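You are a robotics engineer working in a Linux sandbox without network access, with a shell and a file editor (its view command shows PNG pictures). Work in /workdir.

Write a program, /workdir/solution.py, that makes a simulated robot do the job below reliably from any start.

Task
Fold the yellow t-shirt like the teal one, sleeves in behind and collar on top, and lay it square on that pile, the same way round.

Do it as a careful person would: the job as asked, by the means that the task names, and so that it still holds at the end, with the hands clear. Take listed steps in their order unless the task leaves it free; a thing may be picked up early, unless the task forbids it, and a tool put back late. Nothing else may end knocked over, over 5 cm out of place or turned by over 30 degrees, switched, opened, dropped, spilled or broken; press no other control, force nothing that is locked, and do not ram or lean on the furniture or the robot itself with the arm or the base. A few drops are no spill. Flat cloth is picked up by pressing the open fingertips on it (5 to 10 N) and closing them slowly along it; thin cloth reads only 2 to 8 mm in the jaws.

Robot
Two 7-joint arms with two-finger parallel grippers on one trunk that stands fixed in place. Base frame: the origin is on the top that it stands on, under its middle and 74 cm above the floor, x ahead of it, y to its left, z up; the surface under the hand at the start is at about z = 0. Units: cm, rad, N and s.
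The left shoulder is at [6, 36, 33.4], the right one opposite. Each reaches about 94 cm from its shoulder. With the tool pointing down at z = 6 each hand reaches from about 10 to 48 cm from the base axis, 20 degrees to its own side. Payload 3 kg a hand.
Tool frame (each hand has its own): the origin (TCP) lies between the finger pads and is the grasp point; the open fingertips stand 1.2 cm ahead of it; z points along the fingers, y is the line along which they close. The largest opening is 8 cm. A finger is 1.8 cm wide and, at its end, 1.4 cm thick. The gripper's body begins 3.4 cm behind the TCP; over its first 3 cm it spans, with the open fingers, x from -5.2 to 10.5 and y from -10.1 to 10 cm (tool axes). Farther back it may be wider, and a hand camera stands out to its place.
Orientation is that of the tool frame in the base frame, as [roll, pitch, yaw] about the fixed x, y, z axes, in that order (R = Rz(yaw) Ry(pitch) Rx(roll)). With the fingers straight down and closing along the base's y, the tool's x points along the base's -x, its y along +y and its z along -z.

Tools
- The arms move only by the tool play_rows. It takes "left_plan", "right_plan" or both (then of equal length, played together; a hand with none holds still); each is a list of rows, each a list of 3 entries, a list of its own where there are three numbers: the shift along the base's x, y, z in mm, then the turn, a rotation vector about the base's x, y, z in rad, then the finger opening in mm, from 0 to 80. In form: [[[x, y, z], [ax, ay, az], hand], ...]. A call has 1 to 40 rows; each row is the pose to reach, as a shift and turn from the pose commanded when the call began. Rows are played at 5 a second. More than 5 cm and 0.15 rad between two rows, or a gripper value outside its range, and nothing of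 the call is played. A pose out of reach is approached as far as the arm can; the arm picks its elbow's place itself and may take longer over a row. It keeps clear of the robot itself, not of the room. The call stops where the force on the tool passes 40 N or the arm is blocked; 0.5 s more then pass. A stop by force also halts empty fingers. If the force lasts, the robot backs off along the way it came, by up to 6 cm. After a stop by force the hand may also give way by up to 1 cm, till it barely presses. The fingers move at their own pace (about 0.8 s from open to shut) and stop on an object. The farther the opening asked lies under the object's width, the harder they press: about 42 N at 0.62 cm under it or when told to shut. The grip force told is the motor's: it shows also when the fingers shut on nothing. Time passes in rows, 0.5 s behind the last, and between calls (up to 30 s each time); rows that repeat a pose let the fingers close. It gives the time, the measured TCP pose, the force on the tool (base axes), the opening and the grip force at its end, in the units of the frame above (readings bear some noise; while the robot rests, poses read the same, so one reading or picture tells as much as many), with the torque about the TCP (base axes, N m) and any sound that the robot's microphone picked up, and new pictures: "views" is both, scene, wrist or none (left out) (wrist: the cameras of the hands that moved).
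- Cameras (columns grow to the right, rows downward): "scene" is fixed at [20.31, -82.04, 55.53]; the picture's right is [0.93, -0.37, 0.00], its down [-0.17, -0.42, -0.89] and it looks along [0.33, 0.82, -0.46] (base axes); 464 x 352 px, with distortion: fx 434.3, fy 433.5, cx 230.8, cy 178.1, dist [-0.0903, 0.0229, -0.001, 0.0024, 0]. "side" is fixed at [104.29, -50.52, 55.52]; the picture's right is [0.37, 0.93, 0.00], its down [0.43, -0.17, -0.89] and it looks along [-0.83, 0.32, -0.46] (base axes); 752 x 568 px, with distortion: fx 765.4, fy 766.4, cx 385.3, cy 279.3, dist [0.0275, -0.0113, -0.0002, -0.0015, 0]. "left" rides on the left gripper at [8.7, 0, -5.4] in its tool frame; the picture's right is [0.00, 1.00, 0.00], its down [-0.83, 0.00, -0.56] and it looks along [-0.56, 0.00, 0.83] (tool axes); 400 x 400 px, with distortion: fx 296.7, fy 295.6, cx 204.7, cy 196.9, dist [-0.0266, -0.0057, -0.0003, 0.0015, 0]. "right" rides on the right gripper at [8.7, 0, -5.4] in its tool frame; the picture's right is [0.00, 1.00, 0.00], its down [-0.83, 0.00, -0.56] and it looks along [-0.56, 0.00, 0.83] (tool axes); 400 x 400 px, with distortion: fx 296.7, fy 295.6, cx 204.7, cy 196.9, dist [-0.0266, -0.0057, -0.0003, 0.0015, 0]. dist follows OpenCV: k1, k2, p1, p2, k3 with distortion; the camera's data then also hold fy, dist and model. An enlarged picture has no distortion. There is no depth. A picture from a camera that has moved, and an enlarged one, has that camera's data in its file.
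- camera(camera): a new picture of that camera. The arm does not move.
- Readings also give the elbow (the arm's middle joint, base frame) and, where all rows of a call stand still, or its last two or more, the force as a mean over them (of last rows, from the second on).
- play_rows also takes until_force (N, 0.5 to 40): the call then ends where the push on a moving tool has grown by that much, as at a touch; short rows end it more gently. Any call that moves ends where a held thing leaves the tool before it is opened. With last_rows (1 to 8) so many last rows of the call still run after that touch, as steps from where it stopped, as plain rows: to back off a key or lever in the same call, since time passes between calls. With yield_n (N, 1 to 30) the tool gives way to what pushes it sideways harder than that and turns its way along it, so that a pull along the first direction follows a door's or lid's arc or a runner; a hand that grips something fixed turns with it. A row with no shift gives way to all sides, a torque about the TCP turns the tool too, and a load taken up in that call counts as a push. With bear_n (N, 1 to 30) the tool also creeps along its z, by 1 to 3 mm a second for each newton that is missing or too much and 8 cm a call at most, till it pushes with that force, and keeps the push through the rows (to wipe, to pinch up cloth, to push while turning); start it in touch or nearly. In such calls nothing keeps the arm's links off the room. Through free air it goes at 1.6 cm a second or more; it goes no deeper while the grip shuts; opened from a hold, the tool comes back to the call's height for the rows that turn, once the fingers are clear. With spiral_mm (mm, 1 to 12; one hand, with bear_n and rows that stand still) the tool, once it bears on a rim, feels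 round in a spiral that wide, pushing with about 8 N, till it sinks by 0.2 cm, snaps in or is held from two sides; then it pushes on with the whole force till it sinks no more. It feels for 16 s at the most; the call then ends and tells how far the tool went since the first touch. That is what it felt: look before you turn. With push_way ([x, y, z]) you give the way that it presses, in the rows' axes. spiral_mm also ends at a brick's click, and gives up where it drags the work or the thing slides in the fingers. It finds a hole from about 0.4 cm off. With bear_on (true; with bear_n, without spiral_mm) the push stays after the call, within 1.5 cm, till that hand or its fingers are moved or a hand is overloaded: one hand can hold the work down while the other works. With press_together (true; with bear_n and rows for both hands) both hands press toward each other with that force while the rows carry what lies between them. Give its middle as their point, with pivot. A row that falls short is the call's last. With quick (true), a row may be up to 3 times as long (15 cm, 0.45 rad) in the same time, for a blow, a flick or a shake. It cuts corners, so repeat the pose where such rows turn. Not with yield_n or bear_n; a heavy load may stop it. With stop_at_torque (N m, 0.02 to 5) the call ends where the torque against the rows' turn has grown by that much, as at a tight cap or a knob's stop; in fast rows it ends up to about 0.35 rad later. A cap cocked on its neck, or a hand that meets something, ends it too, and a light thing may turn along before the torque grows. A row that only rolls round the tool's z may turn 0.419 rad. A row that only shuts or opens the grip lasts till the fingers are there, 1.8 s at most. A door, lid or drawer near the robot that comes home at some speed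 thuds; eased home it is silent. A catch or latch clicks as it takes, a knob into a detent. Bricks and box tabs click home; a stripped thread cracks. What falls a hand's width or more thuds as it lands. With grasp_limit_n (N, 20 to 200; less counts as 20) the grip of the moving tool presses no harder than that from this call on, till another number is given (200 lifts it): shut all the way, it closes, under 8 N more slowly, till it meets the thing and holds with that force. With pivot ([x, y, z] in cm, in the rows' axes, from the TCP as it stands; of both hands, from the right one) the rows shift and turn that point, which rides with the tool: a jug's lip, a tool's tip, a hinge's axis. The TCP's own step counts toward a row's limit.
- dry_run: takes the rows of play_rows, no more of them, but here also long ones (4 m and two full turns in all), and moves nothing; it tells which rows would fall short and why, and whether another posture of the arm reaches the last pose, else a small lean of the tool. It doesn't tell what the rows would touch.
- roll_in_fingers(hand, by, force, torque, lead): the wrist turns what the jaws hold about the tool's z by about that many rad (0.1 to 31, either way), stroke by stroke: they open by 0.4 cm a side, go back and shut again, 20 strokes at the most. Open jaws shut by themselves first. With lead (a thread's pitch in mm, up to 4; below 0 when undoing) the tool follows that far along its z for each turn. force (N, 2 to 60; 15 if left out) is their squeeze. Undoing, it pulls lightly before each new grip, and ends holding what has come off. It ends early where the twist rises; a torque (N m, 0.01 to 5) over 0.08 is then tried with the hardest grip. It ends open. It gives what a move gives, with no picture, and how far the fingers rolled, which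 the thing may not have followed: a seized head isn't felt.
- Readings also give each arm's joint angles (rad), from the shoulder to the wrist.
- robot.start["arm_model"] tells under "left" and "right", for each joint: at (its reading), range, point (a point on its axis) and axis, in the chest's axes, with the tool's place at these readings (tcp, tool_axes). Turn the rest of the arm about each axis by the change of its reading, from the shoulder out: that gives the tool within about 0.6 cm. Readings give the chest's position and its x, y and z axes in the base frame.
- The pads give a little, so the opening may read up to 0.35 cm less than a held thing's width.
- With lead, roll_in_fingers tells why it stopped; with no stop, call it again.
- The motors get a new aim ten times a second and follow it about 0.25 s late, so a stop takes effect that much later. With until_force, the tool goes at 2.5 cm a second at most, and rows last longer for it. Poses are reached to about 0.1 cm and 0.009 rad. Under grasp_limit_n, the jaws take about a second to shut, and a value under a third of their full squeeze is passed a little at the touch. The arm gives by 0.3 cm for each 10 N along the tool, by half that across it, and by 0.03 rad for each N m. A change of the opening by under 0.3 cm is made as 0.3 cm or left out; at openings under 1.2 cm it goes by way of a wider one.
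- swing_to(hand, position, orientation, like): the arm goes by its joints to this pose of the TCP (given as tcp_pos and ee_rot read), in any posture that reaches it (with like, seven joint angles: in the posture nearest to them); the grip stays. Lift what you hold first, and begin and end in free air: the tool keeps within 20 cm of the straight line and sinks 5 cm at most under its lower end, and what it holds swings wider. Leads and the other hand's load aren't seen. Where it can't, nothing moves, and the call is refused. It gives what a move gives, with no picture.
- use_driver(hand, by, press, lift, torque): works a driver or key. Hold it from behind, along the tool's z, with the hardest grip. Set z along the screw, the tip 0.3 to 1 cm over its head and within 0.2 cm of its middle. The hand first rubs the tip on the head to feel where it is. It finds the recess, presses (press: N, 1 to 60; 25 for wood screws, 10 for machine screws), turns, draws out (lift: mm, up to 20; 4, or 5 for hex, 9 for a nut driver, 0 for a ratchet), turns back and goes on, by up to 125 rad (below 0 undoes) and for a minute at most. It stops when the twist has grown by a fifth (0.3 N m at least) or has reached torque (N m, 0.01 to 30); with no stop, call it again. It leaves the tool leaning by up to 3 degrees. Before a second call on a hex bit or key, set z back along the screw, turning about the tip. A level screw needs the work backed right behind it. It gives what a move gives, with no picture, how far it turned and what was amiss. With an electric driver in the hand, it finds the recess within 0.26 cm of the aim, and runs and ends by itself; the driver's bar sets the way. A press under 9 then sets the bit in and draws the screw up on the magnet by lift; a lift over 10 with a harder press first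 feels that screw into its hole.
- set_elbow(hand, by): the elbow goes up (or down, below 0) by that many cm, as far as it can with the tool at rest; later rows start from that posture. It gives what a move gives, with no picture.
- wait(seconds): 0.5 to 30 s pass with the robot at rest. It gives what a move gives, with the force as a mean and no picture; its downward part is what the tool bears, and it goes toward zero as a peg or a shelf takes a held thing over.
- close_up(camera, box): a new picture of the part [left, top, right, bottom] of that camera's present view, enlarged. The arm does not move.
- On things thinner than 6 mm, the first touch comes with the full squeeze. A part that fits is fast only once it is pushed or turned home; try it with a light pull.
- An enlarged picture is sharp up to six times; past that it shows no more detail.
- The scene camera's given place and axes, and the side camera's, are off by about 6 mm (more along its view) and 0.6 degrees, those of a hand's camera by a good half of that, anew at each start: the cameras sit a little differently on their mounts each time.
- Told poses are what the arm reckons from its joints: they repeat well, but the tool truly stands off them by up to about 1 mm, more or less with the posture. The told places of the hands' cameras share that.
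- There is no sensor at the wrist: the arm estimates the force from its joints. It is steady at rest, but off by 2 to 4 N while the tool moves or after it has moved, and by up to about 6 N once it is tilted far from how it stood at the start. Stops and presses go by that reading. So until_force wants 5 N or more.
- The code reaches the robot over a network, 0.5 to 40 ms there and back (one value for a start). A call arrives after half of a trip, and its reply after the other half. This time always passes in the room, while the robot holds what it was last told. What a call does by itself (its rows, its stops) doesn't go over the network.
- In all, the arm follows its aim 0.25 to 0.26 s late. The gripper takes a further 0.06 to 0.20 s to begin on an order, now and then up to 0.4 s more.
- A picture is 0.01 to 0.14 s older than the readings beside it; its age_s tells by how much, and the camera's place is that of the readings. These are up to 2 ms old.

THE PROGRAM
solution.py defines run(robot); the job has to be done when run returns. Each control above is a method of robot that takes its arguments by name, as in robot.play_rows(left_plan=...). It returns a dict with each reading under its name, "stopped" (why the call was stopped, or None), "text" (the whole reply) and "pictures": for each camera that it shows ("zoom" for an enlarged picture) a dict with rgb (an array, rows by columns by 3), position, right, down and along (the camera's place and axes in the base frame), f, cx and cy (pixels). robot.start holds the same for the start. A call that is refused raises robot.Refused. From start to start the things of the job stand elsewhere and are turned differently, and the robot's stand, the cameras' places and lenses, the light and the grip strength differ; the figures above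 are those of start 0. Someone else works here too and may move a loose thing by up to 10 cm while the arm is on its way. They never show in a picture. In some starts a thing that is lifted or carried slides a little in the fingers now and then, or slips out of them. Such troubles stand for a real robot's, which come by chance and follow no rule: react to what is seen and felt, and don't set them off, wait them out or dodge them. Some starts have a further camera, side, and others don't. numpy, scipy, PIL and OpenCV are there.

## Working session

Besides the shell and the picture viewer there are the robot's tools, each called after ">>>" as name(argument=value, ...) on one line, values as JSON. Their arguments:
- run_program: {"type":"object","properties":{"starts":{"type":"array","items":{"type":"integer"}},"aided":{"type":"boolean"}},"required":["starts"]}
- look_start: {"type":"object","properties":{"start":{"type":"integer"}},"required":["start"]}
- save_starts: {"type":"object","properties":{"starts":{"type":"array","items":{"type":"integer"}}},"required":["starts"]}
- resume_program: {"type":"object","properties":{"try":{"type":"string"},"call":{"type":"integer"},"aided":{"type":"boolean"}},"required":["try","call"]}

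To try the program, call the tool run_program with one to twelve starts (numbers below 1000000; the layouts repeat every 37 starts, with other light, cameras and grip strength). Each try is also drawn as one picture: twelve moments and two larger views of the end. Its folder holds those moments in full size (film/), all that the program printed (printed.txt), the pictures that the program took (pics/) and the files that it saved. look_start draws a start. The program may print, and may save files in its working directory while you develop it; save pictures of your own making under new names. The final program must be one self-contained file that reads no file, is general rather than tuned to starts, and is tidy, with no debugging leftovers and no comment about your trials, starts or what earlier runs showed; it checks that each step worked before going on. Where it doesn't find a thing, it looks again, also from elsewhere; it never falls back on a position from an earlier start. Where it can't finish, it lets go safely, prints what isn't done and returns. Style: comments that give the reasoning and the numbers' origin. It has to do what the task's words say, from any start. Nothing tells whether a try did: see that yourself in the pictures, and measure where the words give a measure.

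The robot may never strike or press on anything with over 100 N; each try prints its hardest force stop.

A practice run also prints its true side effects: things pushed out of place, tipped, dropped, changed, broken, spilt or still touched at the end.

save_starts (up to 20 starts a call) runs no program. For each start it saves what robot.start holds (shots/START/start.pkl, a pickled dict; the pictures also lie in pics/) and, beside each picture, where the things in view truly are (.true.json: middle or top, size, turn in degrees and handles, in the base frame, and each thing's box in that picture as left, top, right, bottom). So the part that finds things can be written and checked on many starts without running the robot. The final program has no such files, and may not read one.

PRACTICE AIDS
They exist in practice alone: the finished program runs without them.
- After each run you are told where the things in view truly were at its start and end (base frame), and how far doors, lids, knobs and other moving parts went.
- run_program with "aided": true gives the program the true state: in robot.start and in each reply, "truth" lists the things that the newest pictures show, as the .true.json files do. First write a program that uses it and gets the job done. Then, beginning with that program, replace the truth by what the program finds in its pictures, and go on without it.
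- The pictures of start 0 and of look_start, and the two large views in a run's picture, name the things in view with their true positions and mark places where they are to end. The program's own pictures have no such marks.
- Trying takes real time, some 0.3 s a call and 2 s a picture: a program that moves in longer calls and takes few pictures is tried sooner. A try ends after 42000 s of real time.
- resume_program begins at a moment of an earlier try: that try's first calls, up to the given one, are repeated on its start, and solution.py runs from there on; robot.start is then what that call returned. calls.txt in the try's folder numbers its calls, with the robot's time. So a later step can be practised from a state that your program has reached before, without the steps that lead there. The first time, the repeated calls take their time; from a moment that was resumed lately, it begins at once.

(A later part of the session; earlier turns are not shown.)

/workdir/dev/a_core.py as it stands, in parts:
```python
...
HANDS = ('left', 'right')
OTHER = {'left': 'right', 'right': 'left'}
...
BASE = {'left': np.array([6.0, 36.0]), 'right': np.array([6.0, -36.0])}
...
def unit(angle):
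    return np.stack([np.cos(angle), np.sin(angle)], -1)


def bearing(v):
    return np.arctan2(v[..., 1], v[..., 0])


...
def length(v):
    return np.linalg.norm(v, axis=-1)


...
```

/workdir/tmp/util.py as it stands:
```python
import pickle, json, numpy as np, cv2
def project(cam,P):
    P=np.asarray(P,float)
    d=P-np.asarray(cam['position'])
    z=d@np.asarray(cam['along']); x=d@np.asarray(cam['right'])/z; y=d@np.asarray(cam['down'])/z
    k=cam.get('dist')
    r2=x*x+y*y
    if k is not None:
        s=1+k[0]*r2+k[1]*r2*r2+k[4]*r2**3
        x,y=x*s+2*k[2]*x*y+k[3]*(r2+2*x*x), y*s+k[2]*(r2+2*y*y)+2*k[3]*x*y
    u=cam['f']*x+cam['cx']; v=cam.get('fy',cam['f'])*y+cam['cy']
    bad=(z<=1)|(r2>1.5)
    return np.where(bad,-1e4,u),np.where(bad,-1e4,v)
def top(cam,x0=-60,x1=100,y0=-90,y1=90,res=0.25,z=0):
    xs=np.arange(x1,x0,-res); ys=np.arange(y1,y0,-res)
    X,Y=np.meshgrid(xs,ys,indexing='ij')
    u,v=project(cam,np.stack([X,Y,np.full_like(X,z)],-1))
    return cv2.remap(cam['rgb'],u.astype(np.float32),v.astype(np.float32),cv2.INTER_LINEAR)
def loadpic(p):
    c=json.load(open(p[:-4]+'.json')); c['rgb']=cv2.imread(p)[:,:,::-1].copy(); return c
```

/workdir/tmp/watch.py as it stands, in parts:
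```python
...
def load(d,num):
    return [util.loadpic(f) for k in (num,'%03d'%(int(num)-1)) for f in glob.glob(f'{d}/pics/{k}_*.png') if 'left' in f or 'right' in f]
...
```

View /workdir/tmp/a.png

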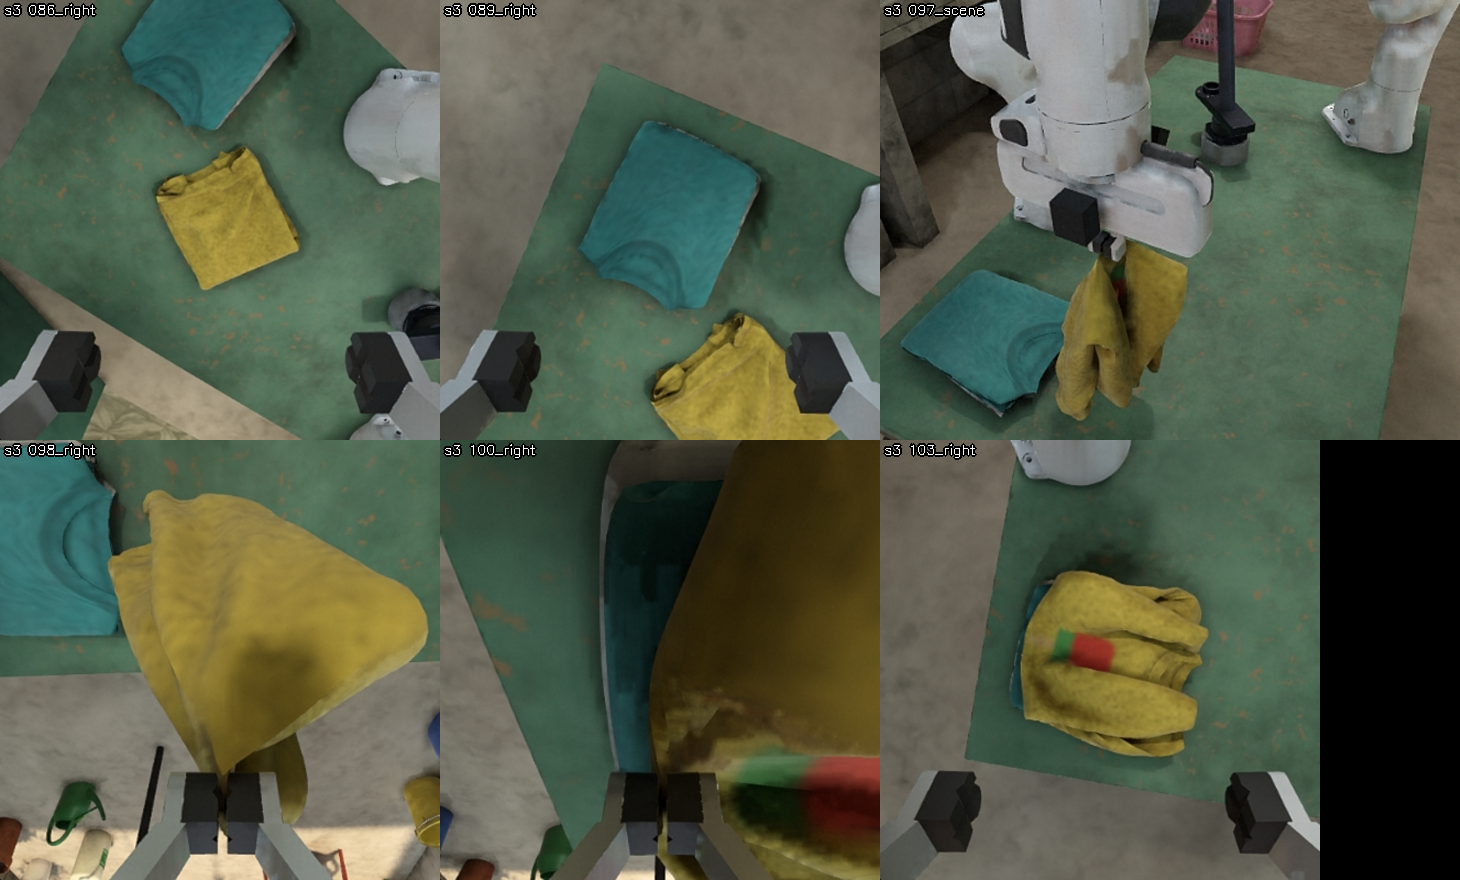

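```bash
cd /workdir
cat > tmp/t50.py <<'EOF'
import sys,pickle,numpy as np
sys.path.insert(0,'/workdir/dev')
from a_core import *
L=pickle.load(open('/workdir/tmp/layouts.pkl','rb'))
for n in sorted(L):
    l=L[n]; p=np.array(l['pile'][:2]); a=l['collar']; u=unit(a); v=unit(a+np.pi/2)
    near=min(HANDS,key=lambda h:length(p-BASE[h])); far=OTHER[near]
    s=1 if v@(BASE[far]-p)>0 else -1
    cf=p-10.2*u+8*s*v; cn=p-10.2*u-8*s*v; cc=p+10.2*u+8*s*v
    def clear(c):
        d=c-BASE[far]; t=np.clip((BASE[near]-BASE[far])@d/(d@d),0,1); return length(BASE[far]+t*d-BASE[near])
    print(n,near[0],p.round(0),round(np.degrees(a)),'far corner',cf.round(0),'dist %.0f clear %.0f'%(length(cf-BASE[far]),clear(cf)),'near corner',cn.round(0),'dist %.0f'%length(cn-BASE[near]),'collar corner dist %.0f clear %.0f'%(length(cc-BASE[far]),clear(cc)), 'edges',l['edges'], np.degrees(bearing(l['ways'][0])).round())
EOF
python tmp/t50.py; cat tmp/t40.py
```

```text
0 r [ 27. -48.] 43 far corner [ 14. -49.] dist 85 clear 7 near corner [ 25. -60.] dist 31 collar corner dist 75 clear 23 edges [40. 39. 29. 77.] 45.0
1 l [50. 17.] 143 far corner [53.  5.] dist 63 clear 55 near corner [63. 18.] dist 60 collar corner dist 62 clear 36 edges [68. 28. 51. 39.] 44.0
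2 l [44. 11.] 133 far corner [45. -2.] dist 51 clear 54 near corner [56.  9.] dist 57 collar corner dist 55 clear 34 edges [58. 29. 63. 40.] 45.0
3 r [ 34. -52.] 42 far corner [ 21. -53.] dist 90 clear 12 near corner [ 32. -65.] dist 39 collar corner dist 81 clear 27 edges [40. 42. 30. 78.] 45.0
4 r [ 26. -46.] 46 far corner [ 13. -48.] dist 85 clear 6 near corner [ 25. -59.] dist 30 collar corner dist 73 clear 21 edges [40. 52. 30. 68.] 44.0
5 l [58. 30.] 140 far corner [60. 18.] dist 76 clear 51 near corner [70. 30.] dist 65 collar corner dist 77 clear 36 edges [83. 35. 42. 34.] 44.0
6 l [58. 32.] 138 far corner [61. 19.] dist 77 clear 51 near corner [71. 31.] dist 66 collar corner dist 79 clear 36 edges [82. 34. 33. 34.] 45.0
7 r [ 29. -46.] 49 far corner [ 16. -49.] dist 85 clear 9 near corner [ 28. -59.] dist 32 collar corner dist 73 clear 23 edges [39. 42. 30. 78.] 46.0
8 l [47. 14.] 141 far corner [50.  2.] dist 58 clear 54 near corner [60. 14.] dist 58 collar corner dist 58 clear 35 edges [68. 30. 52. 38.] 44.0
9 r [ 32. -51.] 44 far corner [ 20. -52.] dist 89 clear 11 near corner [ 31. -64.] dist 37 collar corner dist 79 clear 26 edges [39. 46. 30. 77.] 45.0
10 l [52. 27.] 145 far corner [56. 14.] dist 71 clear 51 near corner [65. 27.] dist 60 collar corner dist 70 clear 34 edges [82. 35. 39. 34.] 45.0
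11 r [ 26. -44.] 44 far corner [ 13. -46.] dist 82 clear 6 near corner [ 24. -57.] dist 28 collar corner dist 71 clear 22 edges [39. 52. 30. 68.] 46.0
12 r [ 28. -55.] 45 far corner [ 16. -56.] dist 93 clear 7 near corner [ 27. -68.] dist 38 collar corner dist 82 clear 21 edges [35. 17. 35. 83.] 45.0
13 l [46. 11.] 139 far corner [48. -2.] dist 54 clear 56 near corner [59. 10.] dist 59 collar corner dist 55 clear 36 edges [62. 32. 58. 40.] 45.0
14 r [ 29. -48.] 48 far corner [ 16. -51.] dist 87 clear 8 near corner [ 28. -61.] dist 34 collar corner dist 75 clear 23 edges [40. 48. 30. 68.] 45.0
15 r [ 31. -57.] 53 far corner [ 19. -61.] dist 98 clear 9 near corner [ 31. -70.] dist 43 collar corner dist 84 clear 21 edges [34. 28. 35. 83.] 45.0
16 l [48. 17.] 136 far corner [50.  4.] dist 60 clear 54 near corner [61. 15.] dist 59 collar corner dist 62 clear 35 edges [68. 28. 47. 40.] 45.0
17 r [ 26. -44.] 48 far corner [ 13. -47.] dist 83 clear 6 near corner [ 25. -57.] dist 29 collar corner dist 71 clear 21 edges [40. 53. 29. 68.] 45.0
18 r [ 26. -44.] 47 far corner [ 13. -46.] dist 82 clear 6 near corner [ 25. -57.] dist 28 collar corner dist 70 clear 21 edges [39. 50. 29. 68.] 45.0
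19 r [ 27. -46.] 45 far corner [ 14. -48.] dist 84 clear 7 near corner [ 25. -59.] dist 30 collar corner dist 73 clear 22 edges [40. 52. 28. 68.] 45.0
20 r [ 26. -46.] 45 far corner [ 13. -47.] dist 83 clear 6 near corner [ 24. -58.] dist 29 collar corner dist 72 clear 21 edges [39. 42. 30. 77.] 45.0
21 l [48. 27.] 184 far corner [59. 20.] dist 77 clear 50 near corner [58. 35.] dist 52 collar corner dist 63 clear 37 edges [65. 45.  1. 73.] 0.0
22 r [ 27. -46.] 47 far corner [ 14. -48.] dist 84 clear 7 near corner [ 26. -59.] dist 30 collar corner dist 72 clear 22 edges [40. 50. 29. 68.] 45.0
23 l [49. 18.] 142 far corner [52.  5.] dist 62 clear 54 near corner [62. 18.] dist 59 collar corner dist 62 clear 35 edges [68. 29. 16. 40.] 45.0
24 r [ 27. -48.] 49 far corner [ 14. -50.] dist 86 clear 7 near corner [ 26. -60.] dist 32 collar corner dist 74 clear 21 edges [40. 17. 28. 68.] 44.0
25 r [ 35. -52.] 50 far corner [ 22. -55.] dist 92 clear 13 near corner [ 34. -65.] dist 41 collar corner dist 81 clear 26 edges [117.   0.  13.  69.] 28.0
26 r [ 34. -54.] 45 far corner [ 21. -55.] dist 92 clear 12 near corner [ 32. -66.] dist 40 collar corner dist 82 clear 26 edges [39. 40. 28. 78.] 46.0
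27 r [ 28. -49.] 47 far corner [ 15. -51.] dist 87 clear 8 near corner [ 27. -62.] dist 33 collar corner dist 76 clear 22 edges [40. 35. 28. 78.] 44.0
28 r [ 29. -49.] 52 far corner [ 17. -52.] dist 89 clear 9 near corner [ 29. -62.] dist 35 collar corner dist 76 clear 22 edges [41. 39. 28. 77.] 45.0
29 r [ 29. -47.] 53 far corner [ 16. -50.] dist 87 clear 8 near corner [ 29. -60.] dist 33 collar corner dist 73 clear 22 edges [38. 39. 31. 78.] 46.0
30 r [ 24. -51.] 43 far corner [ 11. -52.] dist 88 clear 4 near corner [ 22. -64.] dist 32 collar corner dist 77 clear 19 edges [35. 41. 32. 72.] 44.0
31 r [ 24. -49.] 51 far corner [ 11. -52.] dist 88 clear 4 near corner [ 24. -62.] dist 32 collar corner dist 74 clear 18 edges [35. 45. 33. 75.] 45.0
32 r [ 28. -47.] 41 far corner [ 15. -48.] dist 85 clear 8 near corner [ 25. -60.] dist 31 collar corner dist 75 clear 23 edges [40. 15. 31. 68.] 45.0
33 r [ 29. -47.] 51 far corner [ 16. -50.] dist 87 clear 9 near corner [ 29. -60.] dist 33 collar corner dist 74 clear 23 edges [40. 41. 30. 78.] 46.0
34 l [44. 18.] 139 far corner [47.  5.] dist 58 clear 50 near corner [57. 17.] dist 54 collar corner dist 60 clear 31 edges [68. 33. 48. 34.] 45.0
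35 r [ 23. -51.] 47 far corner [ 10. -53.] dist 89 clear 3 near corner [ 22. -64.] dist 32 collar corner dist 76 clear 17 edges [34. 45. 34. 73.] 46.0
36 r [ 26. -45.] 48 far corner [ 14. -47.] dist 83 clear 6 near corner [ 25. -58.] dist 29 collar corner dist 71 clear 21 edges [39. 28. 31. 69.] 46.0
import sys,os,pickle,glob
os.chdir('/workdir/tmp'); sys.path.insert(0,'/workdir')
from solution import *
st=pickle.load(open(sorted(glob.glob('/workdir/shots/*/start.pkl'))[0],'rb'))
def fk(h,q):
    m=st['arm_model'][h]; R=np.eye(3); t=np.zeros(3); pts=[]
    for a,p,d in zip(np.array(m['axis']),np.array(m['point']),np.array(q)-m['at']):
        pts.append(R@p+t+[0,0,33.4])
        r=Rotation.from_rotvec(a*d).as_matrix(); t=t+R@(p-r@p); R=R@r
    return R@m['tcp']+t+[0,0,33.4], R@np.array(m['tool_axes']).T, np.array(pts)
def ik(h,p):
    q0=np.array(posture(h,p)); M=attitude(p).as_matrix()
    def f(q):
        x,R,_=fk(h,q); return np.r_[x-p[:3],20*Rotation.from_matrix(R@M.T).as_rotvec(),20*q[2]]
    r=optimize.least_squares(f,q0); return q0,r.x,r.cost
for h,p in [('right',[26.1,-20.3,18.5,0.7,0,0]),('left',[31.1,40.5,18,-0.9,0.2,-0.2]),('right',[20.4,-15.5,17.7,1,-0.2,-0.3]),('left',[35.6,26.6,18.5,-.6,0,0]),('left',[34.6,29.6,8.7,-.9,-.1,0]),('left',[50,10,18,-1.5,0.3,0.3]),('right',[50,10,18,1.5,-0.3,0.3])]:
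    p=np.r_[p,0]; q0,q,c=ik(h,p); print(h,p[:6],'\n  ',q0.round(2),'\n  ',q.round(2),round(c,3), 'elbow err',length(fk(h,q)[2][3]-links(h,p)[0][5]).round(1))
```

```bash
cd /workdir && HALF=33 python tmp/watch.py 'LOOK' 8 240 runs/016_start0 runs/016_start11 runs/016_start5 runs/016_start8 runs/016_start1 runs/016_start21; grep -h -E "^(SIDE|WIDE|CONE|SETBACK|NoWay|half-laid|tops)" runs/016_start0/log.txt runs/016_start11/log.txt | cut -c1-250
```

```text
tops [] corners [(1.08, [44.1, -14.1]), (1.2, [51.9, -34.9]), (1.37, [34.8, -19.6]), (1.37, [58.8, -20.4])]
CONE [51.25, -33.0] by hem False
WIDE [31.4, -36.82] 210 sleeve hand right laycost 0.0
tops [(0.12, -1)] corners [(1.05, [17.8, -15.8]), (2.06, [42.6, -56.8])]
SIDE berth [36.0, -14.0] 300 1 drag 14 rough 1 flap on top True
half-laid flaw 0.45 worst 1.75 near [6.8, 7.2, 7.6, 7.8, 7.9, 7.9, 8.0, 8.2, 8.3, 8.5, 8.4, 8.3] bottom [-42.6, -43.1, -43.8, -43.5, -43.6, -43.6, -43.6] far [16.2, 16.2, 16.4, 16.7, 16.6, 16.6, 16.6]
tops [(0.18, -1)] corners [(0.33, [37.2, 10.8]), (0.64, [17.8, -0.8]), (0.65, [36.9, -37.9])]
SIDE berth [34.0, -20.0] 320 1 drag 14 rough 0 flap on top True
half-laid flaw 0.67 worst 1.5 near [7.6, 7.5, 7.6, 7.7, 7.8, 8.1, 8.0, 8.1, 8.1, 8.2, 8.3, 8.2] bottom [-43.7, -43.4, -43.3, -42.8, -42.4, -41.5, -40.7] far [17.3, 20.9, 22.3, 20.9, 19.4, 17.7, 16.0]
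tops [(0.12, -1), (0.35, -1)] corners [(0.52, [36.4, 4.4]), (0.72, [42.7, -41.3])]
SIDE berth [36.0, -14.0] 300 1 drag 14 rough 1 flap on top True
tops [(0.46, -1)] corners [(0.33, [35.0, 8.8]), (0.46, [17.4, 0.6]), (0.71, [37.9, -38.4])]
SIDE berth [34.0, -20.0] 320 1 drag 14 rough 0 flap on top True
tops [(0.22, -1)] corners [(0.43, [10.3, -15.1]), (0.51, [27.2, 3.7]), (0.99, [43.2, -41.1])]
SIDE berth [36.0, -14.0] 300 1 drag 14 rough 1 flap on top True
half-laid flaw 0.82 worst 5.36 near [5.0, 5.3, 5.6, 5.9, 6.4, 6.8, 7.3, 7.5, 7.2, 7.4, 7.6, 7.5] bottom [-32.3, -43.9, -43.7, -42.7, -42.3, -41.7, -41.2] far [17.4, 17.0, 16.5, 16.2, 15.7, 15.2, 17.7]
tops [(0.44, -1)] corners [(0.28, [38.1, 8.1]), (0.51, [17.2, 0.4]), (0.75, [37.4, -38.1])]
SIDE berth [34.0, -20.0] 320 1 drag 14 rough 0 flap on top True
tops [(0.25, -1)] corners [(0.38, [11.4, -14.8]), (1.01, [36.1, 3.7]), (1.06, [44.1, -41.8])]
CONE [13.26, -14.62] by hem True
WIDE [30.02, -37.82] 200 sleeve hand right laycost 0.0
tops [] corners [(1.15, [51.3, -32.2]), (1.19, [39.6, -13.2]), (1.27, [30.9, -20.6]), (1.67, [55.0, -17.0])]
CONE [50.0, -30.75] by hem False
WIDE [29.39, -25.15] 230 sleeve hand right laycost 0.0
tops [] corners [(0.32, [36.1, 8.0]), (0.35, [61.0, -12.9]), (2.28, [11.1, -10.4]), (2.69, [47.0, -39.1])]
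CONE [36.3, 6.2] by hem True
WIDE [29.39, -25.15] 230 sleeve hand right laycost 0.0
tops [(0.11, -1), (0.52, 1)] corners [(1.88, [11.1, -9.5])]
SIDE berth [32.0, -16.0] 320 1 drag 14 rough 1 flap on top True
half-laid flaw 0.82 worst 4.86 near [6.6, 6.6, 6.4, 7.3, 7.9, 8.5, 9.1, 9.6, 9.7, 10.2, 10.4, 10.5] bottom [-40.8, -42.3, -43.2, -35.9, -35.3, -34.3, -33.3] far [0.4, 4.3, 13.1, 14.9, 15.4, 15.5, 15.9]
tops [(0.22, -1)] corners [(0.72, [40.3, -37.7]), (1.4, [11.5, -13.9]), (2.18, [12.5, -6.7])]
NoWay no shoulder and hem to take
CONE [40.07, -35.9] by hem True
SETBACK a pinch caught nothing
tops [(0.21, -1)] corners [(0.82, [40.8, -37.7]), (1.53, [11.3, -14.1]), (2.54, [11.7, -6.9])]
NoWay no shoulder and hem to take
CONE [53.29, -6.34] by hem False
WIDE [29.39, -25.15] 230 sleeve hand right laycost 0.0
tops [(0.11, -1)] corners [(1.18, [47.3, -41.2]), (1.86, [10.4, -10.6])]
SIDE berth [32.0, -16.0] 320 1 drag 14 rough 1 flap on top True
half-laid flaw 0.86 worst 4.21 near [6.2, 6.3, 6.4, 7.0, 7.6, 8.1, 8.7, 9.0, 9.5, 9.6, 10.1, 10.1] bottom [-40.7, -42.9, -43.6, -36.5, -36.2, -35.9, -34.6] far [-0.2, 10.1, 13.4, 14.4, 15.2, 15.6, 16.1]
tops [(0.24, -1)] corners [(0.75, [39.8, -37.5]), (0.78, [26.1, -1.1]), (1.48, [10.2, -13.0])]
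NoWay no shoulder and hem to take
CONE [39.55, -35.6] by hem True
SETBACK a pinch caught nothing
```

View /workdir/tmp/a.png

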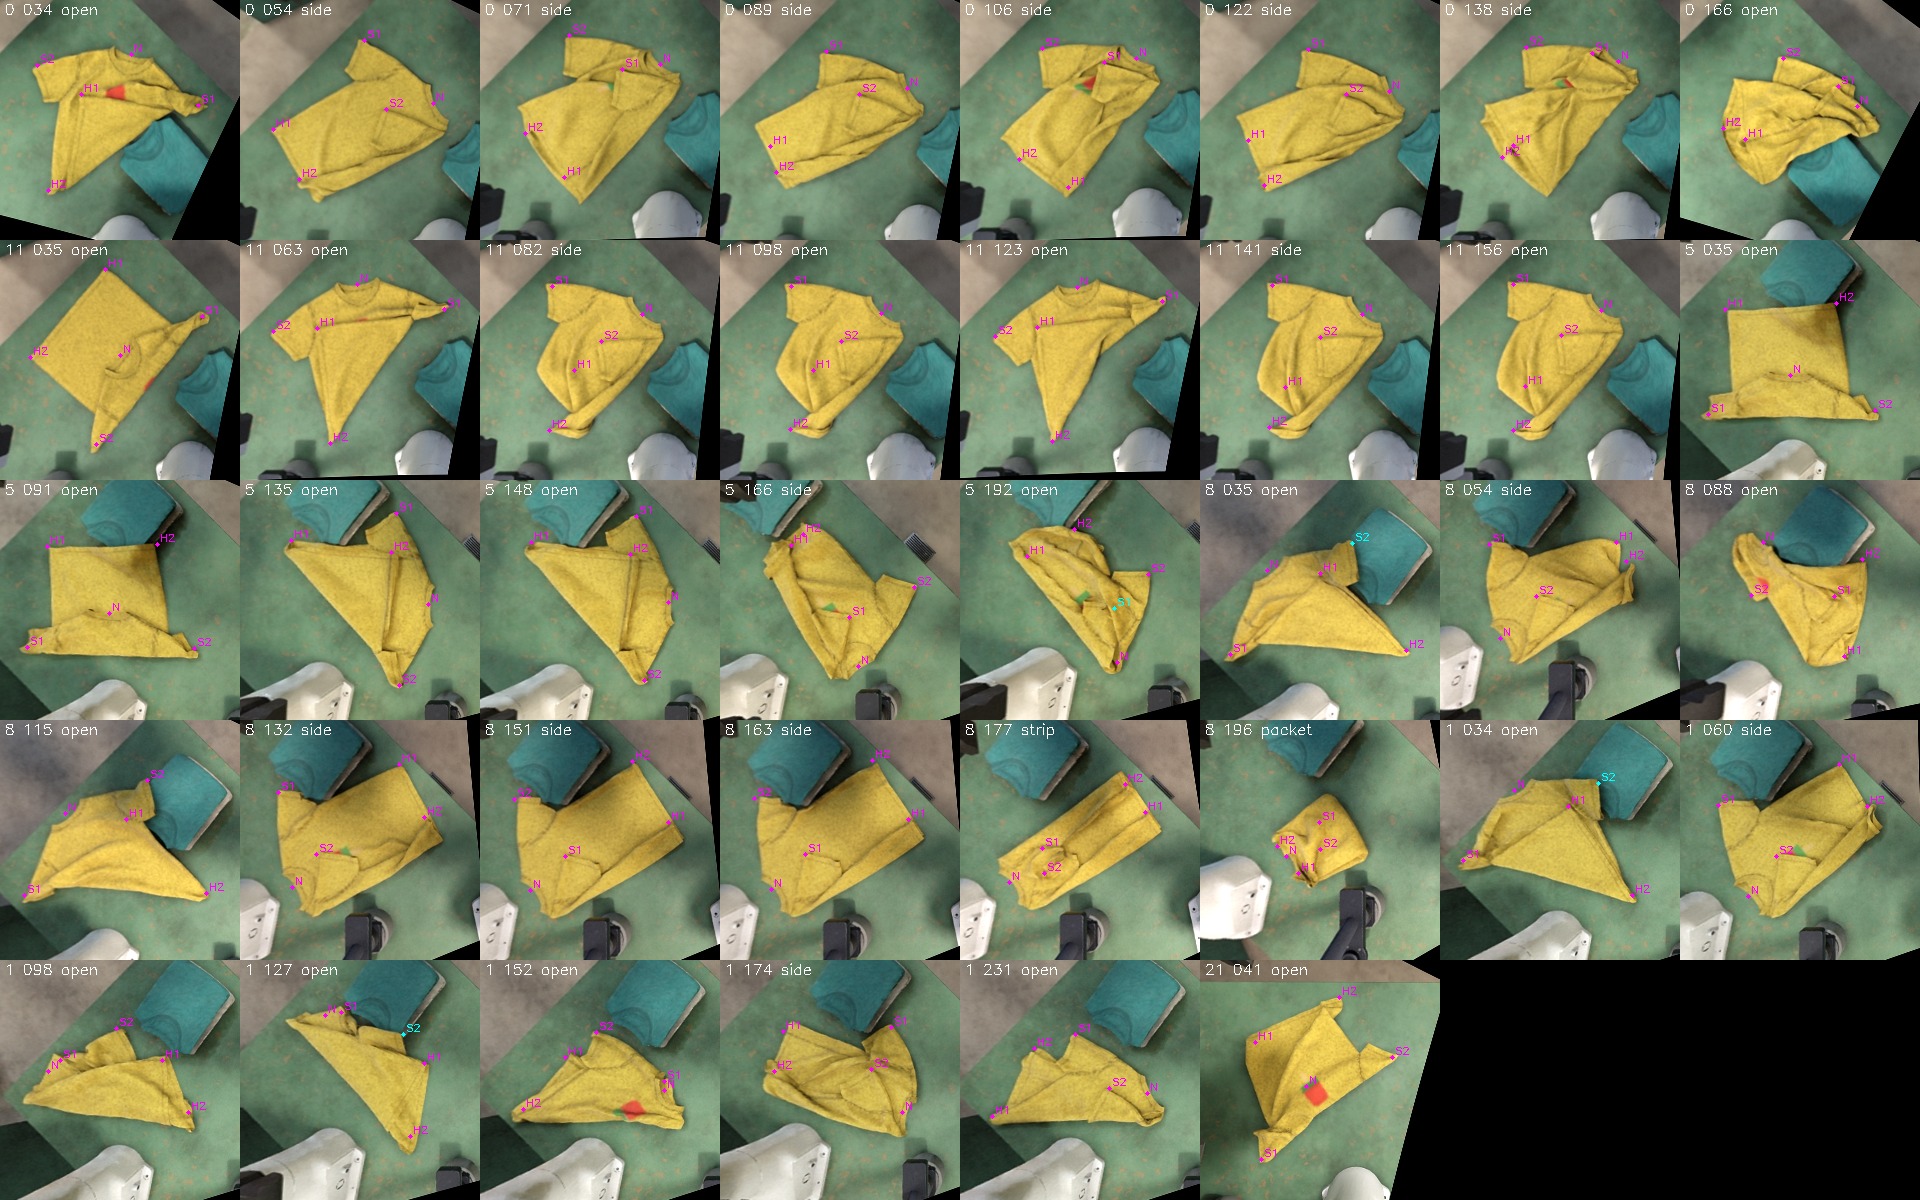

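```bash
cd /workdir && for s in 30 12 9; do echo == $s; awk '/^strip collar/{f=1} f{print; n++} n>26{exit}' runs/016_start$s/log.txt | cut -c1-270; done
```

```text
== 30
strip collar 0.12 [0.15, 0.01] 0.06 edges [[8.7, 8.8, 8.7, 8.6, 8.7, 8.7, 8.6, 8.7, 8.7, 8.7, 8.6, 8.8], [8.6, 8.7, 8.6, 8.6, 8.7, 8.7, 8.7, 8.6, 8.6, 8.7, 8.5, 8.6]] bottom [-42.37, -43.08]
   swing refused left [5.4, -11.4, 17.7, -4.0, 0.2, -0.2] it found no way there; nothing moved
m70 t=231.0 real=3938 rows=swing r:[33.1, 5.7, 17.9, 3.9, -0.2, -0.2] F[1.1, -0.5, 0.9] w7.99 e0  
   swing refused left [5.4, -11.4, 17.7, -4.0, 0.2, -0.2] it found no way there; nothing moved
m71 t=234.7 real=3949 rows=swing r:[36.6, -45.4, 42.0, 0.5, 0.0, 0.0] F[1.2, 0.8, -0.6] w7.99 e0  
   swing refused left [5.4, -11.4, 17.7, -4.0, 0.2, -0.2] it found no way there; nothing moved
m72 t=238.3 real=3959 rows=swing r:[33.1, 5.7, 17.9, 3.9, -0.2, -0.2] F[3.1, 1.3, 1.0] w7.99 e0  
   swing refused left [6.0, -12.1, 18.0, -0.8, 0.2, -0.2] it found no way there; nothing moved
   swing refused left [6.0, -12.1, 18.0, -0.8, 0.2, -0.2] it found no way there; nothing moved
m73 t=242.1 real=3968 rows=swing r:[36.6, -45.5, 42.0, 0.5, 0.0, 0.0] F[4.2, 0.3, -0.2] w7.99 e0  
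   swing refused left [6.0, -12.1, 18.0, -0.8, 0.2, -0.2] it found no way there; nothing moved
m74 t=245.9 real=3978 rows=swing r:[33.0, 5.8, 17.9, 3.9, -0.2, -0.2] F[2.3, 1.3, 0.9] w7.99 e0  
   swing refused left [8.1, -10.1, 17.7, -4.6, 0.0, -0.3] it found no way there; nothing moved
   swing refused right [34.2, 3.7, 18.0, 3.4, -0.2, -0.1] it found no way there; nothing moved
   swing refused left [8.1, -10.1, 17.7, -4.6, 0.0, -0.3] it found no way there; nothing moved
   swing refused right [34.2, 3.7, 18.0, 3.4, -0.2, -0.1] it found no way there; nothing moved
m75 t=249.7 real=3994 rows=swing r:[36.6, -45.4, 42.0, 0.5, -0.0, 0.0] F[2.3, 0.9, 0.2] w7.99 e0  
m76 t=253.5 real=4003 rows=swing l:[8.0, -10.1, 17.8, -4.6, 0.0, -0.3] F[2.3, -0.9, 0.9] w7.97 e0  
m77 t=256.6 real=4011 rows=swing r:[34.2, 3.7, 17.9, 3.4, -0.2, -0.1] F[1.8, 1.4, 1.3] w7.99 e0  
   clash ('left', 'right') stop 1
   swing refused left [33.1, 5.9, 18.0, -2.4, -0.2, -0.2] it found no way there; nothing moved
   swing refused right [13.0, -12.0, 17.7, 0.7, -0.2, -0.2] it found no way there; nothing moved
   swing refused left [33.1, 5.9, 18.0, -2.4, -0.2, -0.2] it found no way there; nothing moved
   swing refused right [13.0, -12.0, 17.7, 0.7, -0.2, -0.2] it found no way there; nothing moved
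m78 t=259.9 real=4020 rows=swing r:[36.5, -45.4, 42.0, 0.5, 0.0, -0.0] F[2.4, -0.1, 2.1] w7.99 e0  
m79 t=262.0 real=4026 rows=swing l:[33.1, 6.0, 18.0, -2.4, -0.2, -0.2] F[0.4, -1.6, -0.6] w7.97 e1  
m80 t=265.3 real=4033 rows=swing r:[13.1, -12.0, 17.7, 0.7, -0.2, -0.2] F[2.4, 1.2, 1.7] w7.99 e2  
== 12
strip collar 0.2 [0.25, -0.0] 0.02 edges [[8.5, 8.4, 8.4, 8.7, 8.7, 8.8, 8.8, 8.9, 8.7, 8.8, 8.9, 8.8], [8.0, 8.6, 8.9, 7.9, 8.7, 8.9, 8.8, 8.7, 8.7, 8.8, 8.9, 8.4]] bottom [-42.08, -41.92]
   swing refused left [5.7, -11.6, 18.1, -4.0, 0.2, -0.1] it found no way there; nothing moved
m60 t=191.5 real=3477 rows=swing r:[33.4, 6.5, 17.9, 3.8, -0.2, -0.2] F[0.6, -0.8, 0.3] w8.01 e0  
   swing refused left [5.7, -11.6, 18.1, -4.0, 0.2, -0.1] it found no way there; nothing moved
m61 t=195.1 real=3485 rows=swing r:[36.6, -45.5, 42.0, 0.5, 0.0, -0.0] F[0.2, 2.6, -1.5] w8.01 e0  
   swing refused left [5.7, -11.6, 18.1, -4.0, 0.2, -0.1] it found no way there; nothing moved
m62 t=198.7 real=3493 rows=swing r:[33.4, 6.5, 18.0, 3.8, -0.2, -0.2] F[-1.6, 1.1, -0.4] w8.01 e0  
   swing refused left [5.8, -10.1, 18.0, -0.9, 0.2, -0.2] it found no way there; nothing moved
   swing refused right [34.5, 4.4, 18.0, 3.3, -0.2, -0.0] it found no way there; nothing moved
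   swing refused left [5.8, -10.1, 18.0, -0.9, 0.2, -0.2] it found no way there; nothing moved
   swing refused right [34.5, 4.4, 18.0, 3.3, -0.2, -0.0] it found no way there; nothing moved
m63 t=202.4 real=3503 rows=swing r:[36.6, -45.5, 42.0, 0.5, 0.0, 0.0] F[-0.7, 3.8, -1.6] w8.01 e0  
   swing refused left [5.8, -10.1, 18.0, -0.9, 0.2, -0.2] it found no way there; nothing moved
   swing refused right [34.5, 4.4, 18.0, 3.3, -0.2, -0.0] it found no way there; nothing moved
m64 t=205.0 real=3510 rows=swing l:[33.4, 6.7, 17.9, -2.5, -0.2, -0.2] F[0.5, -1.8, 1.0] w8.01 e0  
m65 t=207.4 real=3515 rows=swing r:[14.2, -12.9, 17.7, 0.2, -0.3, -0.1] F[0.7, -0.1, -0.2] w8.01 e8  
   clash ('left', 'right') stop 2
   swing refused left [5.3, -9.5, 17.7, -4.0, 0.2, -0.2] it found no way there; nothing moved
   swing refused right [33.5, 6.4, 18.0, 3.8, -0.2, -0.2] it found no way there; nothing moved
   swing refused left [5.3, -9.5, 17.7, -4.0, 0.2, -0.2] it found no way there; nothing moved
   swing refused right [33.5, 6.4, 18.0, 3.8, -0.2, -0.2] it found no way there; nothing moved
m66 t=210.0 real=3521 rows=swing r:[36.5, -45.5, 42.0, 0.5, 0.0, 0.0] F[-0.9, 2.2, -1.6] w8.01 e0  
m67 t=211.9 real=3526 rows=swing l:[5.3, -9.4, 17.7, -4.0, 0.2, -0.2] F[0.5, 0.1, 1.3] w8.01 e0  
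m68 t=215.5 real=3533 rows=swing r:[33.5, 6.4, 18.0, 3.8, -0.2, -0.2] F[-1.7, 0.9, 0.7] w8.01 e0  
   clash ('left', 'right') stop 1
m69 t=221.2 real=3546 rows=swing l:[8.6, -13.6, 18.5, 0.2, -0.0, -0.0] F[-0.3, 0.1, 0.9] w8.01 e0  
m70 t=227.1 real=3559 rows=swing r:[36.3, -3.9, 16.0, -0.9, -0.3, 0.4] F[-2.1, -0.6, 0.8] w8.01 e1  
== 9
strip collar 0.11 [-0.17, -0.15] 0.0 edges [[8.7, 8.8, 8.8, 8.8, 8.8, 8.8, 8.7, 8.8, 8.6, 8.8, 9.1, 9.1], [8.4, 8.8, 8.8, 9.0, 8.9, 8.9, 8.8, 8.8, 8.8, 8.7, 8.7, 8.6]] bottom [-42.94, -42.55]
m39 t=128.3 real=2158 rows=swing l:[29.0, 5.9, 18.0, -2.3, -0.2, -0.2] F[-0.6, -1.2, -1.5] w7.95 e2  
m40 t=130.7 real=2164 rows=swing r:[11.6, -14.6, 17.8, 0.9, -0.2, -0.2] F[1.0, -0.1, -0.6] w7.99 e12  
   dry left stop 4 of 6 [38.6, -16.3, 16.5, -2.2, 0.2, -0.3] ['joint 1 at its end (1 is at the shoulder); short by 0.9 cm and 0.0 rad']
   dry left stop 4 of 6 [38.7, -16.4, 16.5, -2.2, 0.1, -0.2] ['joint 1 at its end (1 is at the shoulder); short by 2.2 cm and 0.052 rad']
   dry left stop 4 of 6 [37.5, -15.4, 17.2, -2.2, 0.1, -0.2] ['joint 1 at its end (1 is at the shoulder); short by 1.2 cm and 0.052 rad']
   dry left stop 4 of 6 [38.6, -16.3, 16.5, -2.2, 0.2, -0.3] ['joint 1 at its end (1 is at the shoulder); short by 0.9 cm and 0.0 rad']
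   dry left stop 4 of 6 [38.7, -16.4, 16.5, -2.2, 0.1, -0.2] ['joint 1 at its end (1 is at the shoulder); short by 2.2 cm and 0.052 rad']
   dry left stop 4 of 6 [38.6, -16.3, 16.5, -1.7, 0.2, -0.3] ['joint 1 at its end (1 is at the shoulder); short by 0.9 cm and 0.0 rad']
   dry left stop 4 of 6 [37.5, -15.4, 17.2, -2.2, 0.1, -0.2] ['joint 1 at its end (1 is at the shoulder); short by 1.2 cm and 0.052 rad']
   dry left stop 4 of 6 [38.6, -16.3, 16.5, -2.2, 0.2, -0.3] ['joint 1 at its end (1 is at the shoulder); short by 0.9 cm and 0.0 rad']
   dry left stop 4 of 6 [38.7, -16.4, 16.5, -1.7, 0.1, -0.2] ['joint 1 at its end (1 is at the shoulder); short by 2.5 cm and 0.052 rad']
   dry left stop 4 of 6 [37.5, -15.4, 17.2, -1.7, 0.1, -0.2] ['joint 1 at its end (1 is at the shoulder); short by 1.2 cm and 0.052 rad']
   clash ('left', 'right') stop 3
   dry left stop 3 of 6 [33.2, -11.9, 16.6, -1.8, 0.1, -0.3] ['the arm would meet the other arm; short by 3.2 cm and 0.0 rad']
   swing refused left [6.5, -13.3, 17.7, -4.4, 0.1, -0.3] it found no way there; nothing moved
   swing refused right [30.5, 3.9, 18.0, 3.5, -0.2, -0.1] it found no way there; nothing moved
   swing refused left [6.5, -13.3, 17.7, -4.4, 0.1, -0.3] it found no way there; nothing moved
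   swing refused right [30.5, 3.9, 18.0, 3.5, -0.2, -0.1] it found no way there; nothing moved
m41 t=133.3 real=2182 rows=swing r:[36.6, -45.5, 42.0, 0.5, -0.0, 0.0] F[1.2, -0.1, -0.3] w7.99 e0  
   swing refused left [6.5, -13.3, 17.7, -4.4, 0.1, -0.3] it found no way there; nothing moved
   swing refused right [30.5, 3.9, 18.0, 3.5, -0.2, -0.1] it found no way there; nothing moved
m42 t=135.7 real=2187 rows=swing r:[11.6, -14.6, 17.7, 0.9, -0.2, -0.2] F[2.3, 0.5, -0.1] w7.99 e12  
   dry left stop 4 of 6 [37.5, -15.4, 17.2, -2.2, 0.1, -0.2] ['joint 1 at its end (1 is at the shoulder); short by 1.2 cm and 0.052 rad']
   clash ('left', 'right') stop 3
   swing refused left [6.5, -13.3, 17.7, -4.4, 0.1, -0.3] it found no way there; nothing moved
   swing refused right [30.5, 3.9, 18.0, 3.5, -0.2, -0.1] it found no way there; nothing moved
```

```bash
cd /workdir && python - <<'EOF'
import pickle,glob,json,numpy as np
st=pickle.load(open('shots/0/start.pkl','rb'))
print(st.keys())
for h in ('left','right'):
    m=st['arm_model'][h]
    for k,v in m.items(): print(h,k,np.round(v,3).tolist() if not isinstance(v,str) else v)
f=sorted(glob.glob('shots/0/**/*.true.json',recursive=True))[0]; print(f); print(json.dumps(json.load(open(f)))[:2500])
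EOF
```

```text
dict_keys(['stopped', 'text', 'time_s', 'left_tcp_pos', 'left_ee_rot', 'left_force', 'left_wrist_torque', 'left_width', 'left_grasp_force', 'left_joint angles', 'left_elbow', 'right_tcp_pos', 'right_ee_rot', 'right_force', 'right_wrist_torque', 'right_width', 'right_grasp_force', 'right_joint angles', 'right_elbow', 'chest position', 'chest axes', 'pictures', 'arm_model'])
left at [0.628, 0.053, 0.1, 1.971, -0.005, 1.118, 0.731]
left range [[-2.862, 2.862], [-1.728, 1.728], [-2.862, 2.862], [0.105, 3.037], [-2.862, 2.862], [-0.576, 3.124], [-3.648, 2.077]]
left point [[6.0, 36.0, 0.0], [6.0, 36.0, 0.0], [7.35, 35.02, 31.56], [13.5, 29.53, 31.12], [41.94, 4.12, 21.74], [41.94, 4.12, 21.74], [48.49, -1.75, 11.03]]
left axis [[0.0, 0.0, -1.0], [0.588, 0.809, 0.0], [-0.043, 0.031, -0.999], [0.665, 0.747, -0.005], [-0.67, 0.6, 0.438], [0.667, 0.745, -0.0], [0.001, 0.0, 1.0]]Traceback (most recent call last):
  File "<stdin>", line 6, in <module>
    return _wrapfunc(a, 'round', decimals=decimals, out=out)
    return _wrapit(obj, method, *args, **kwds)
    result = getattr(arr, method)(*args, **kwds)
numpy._core._exceptions._UFuncOutputCastingError: Cannot cast ufunc 'multiply' output from dtype('float64') to dtype('bool') with casting rule 'same_kind'
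```

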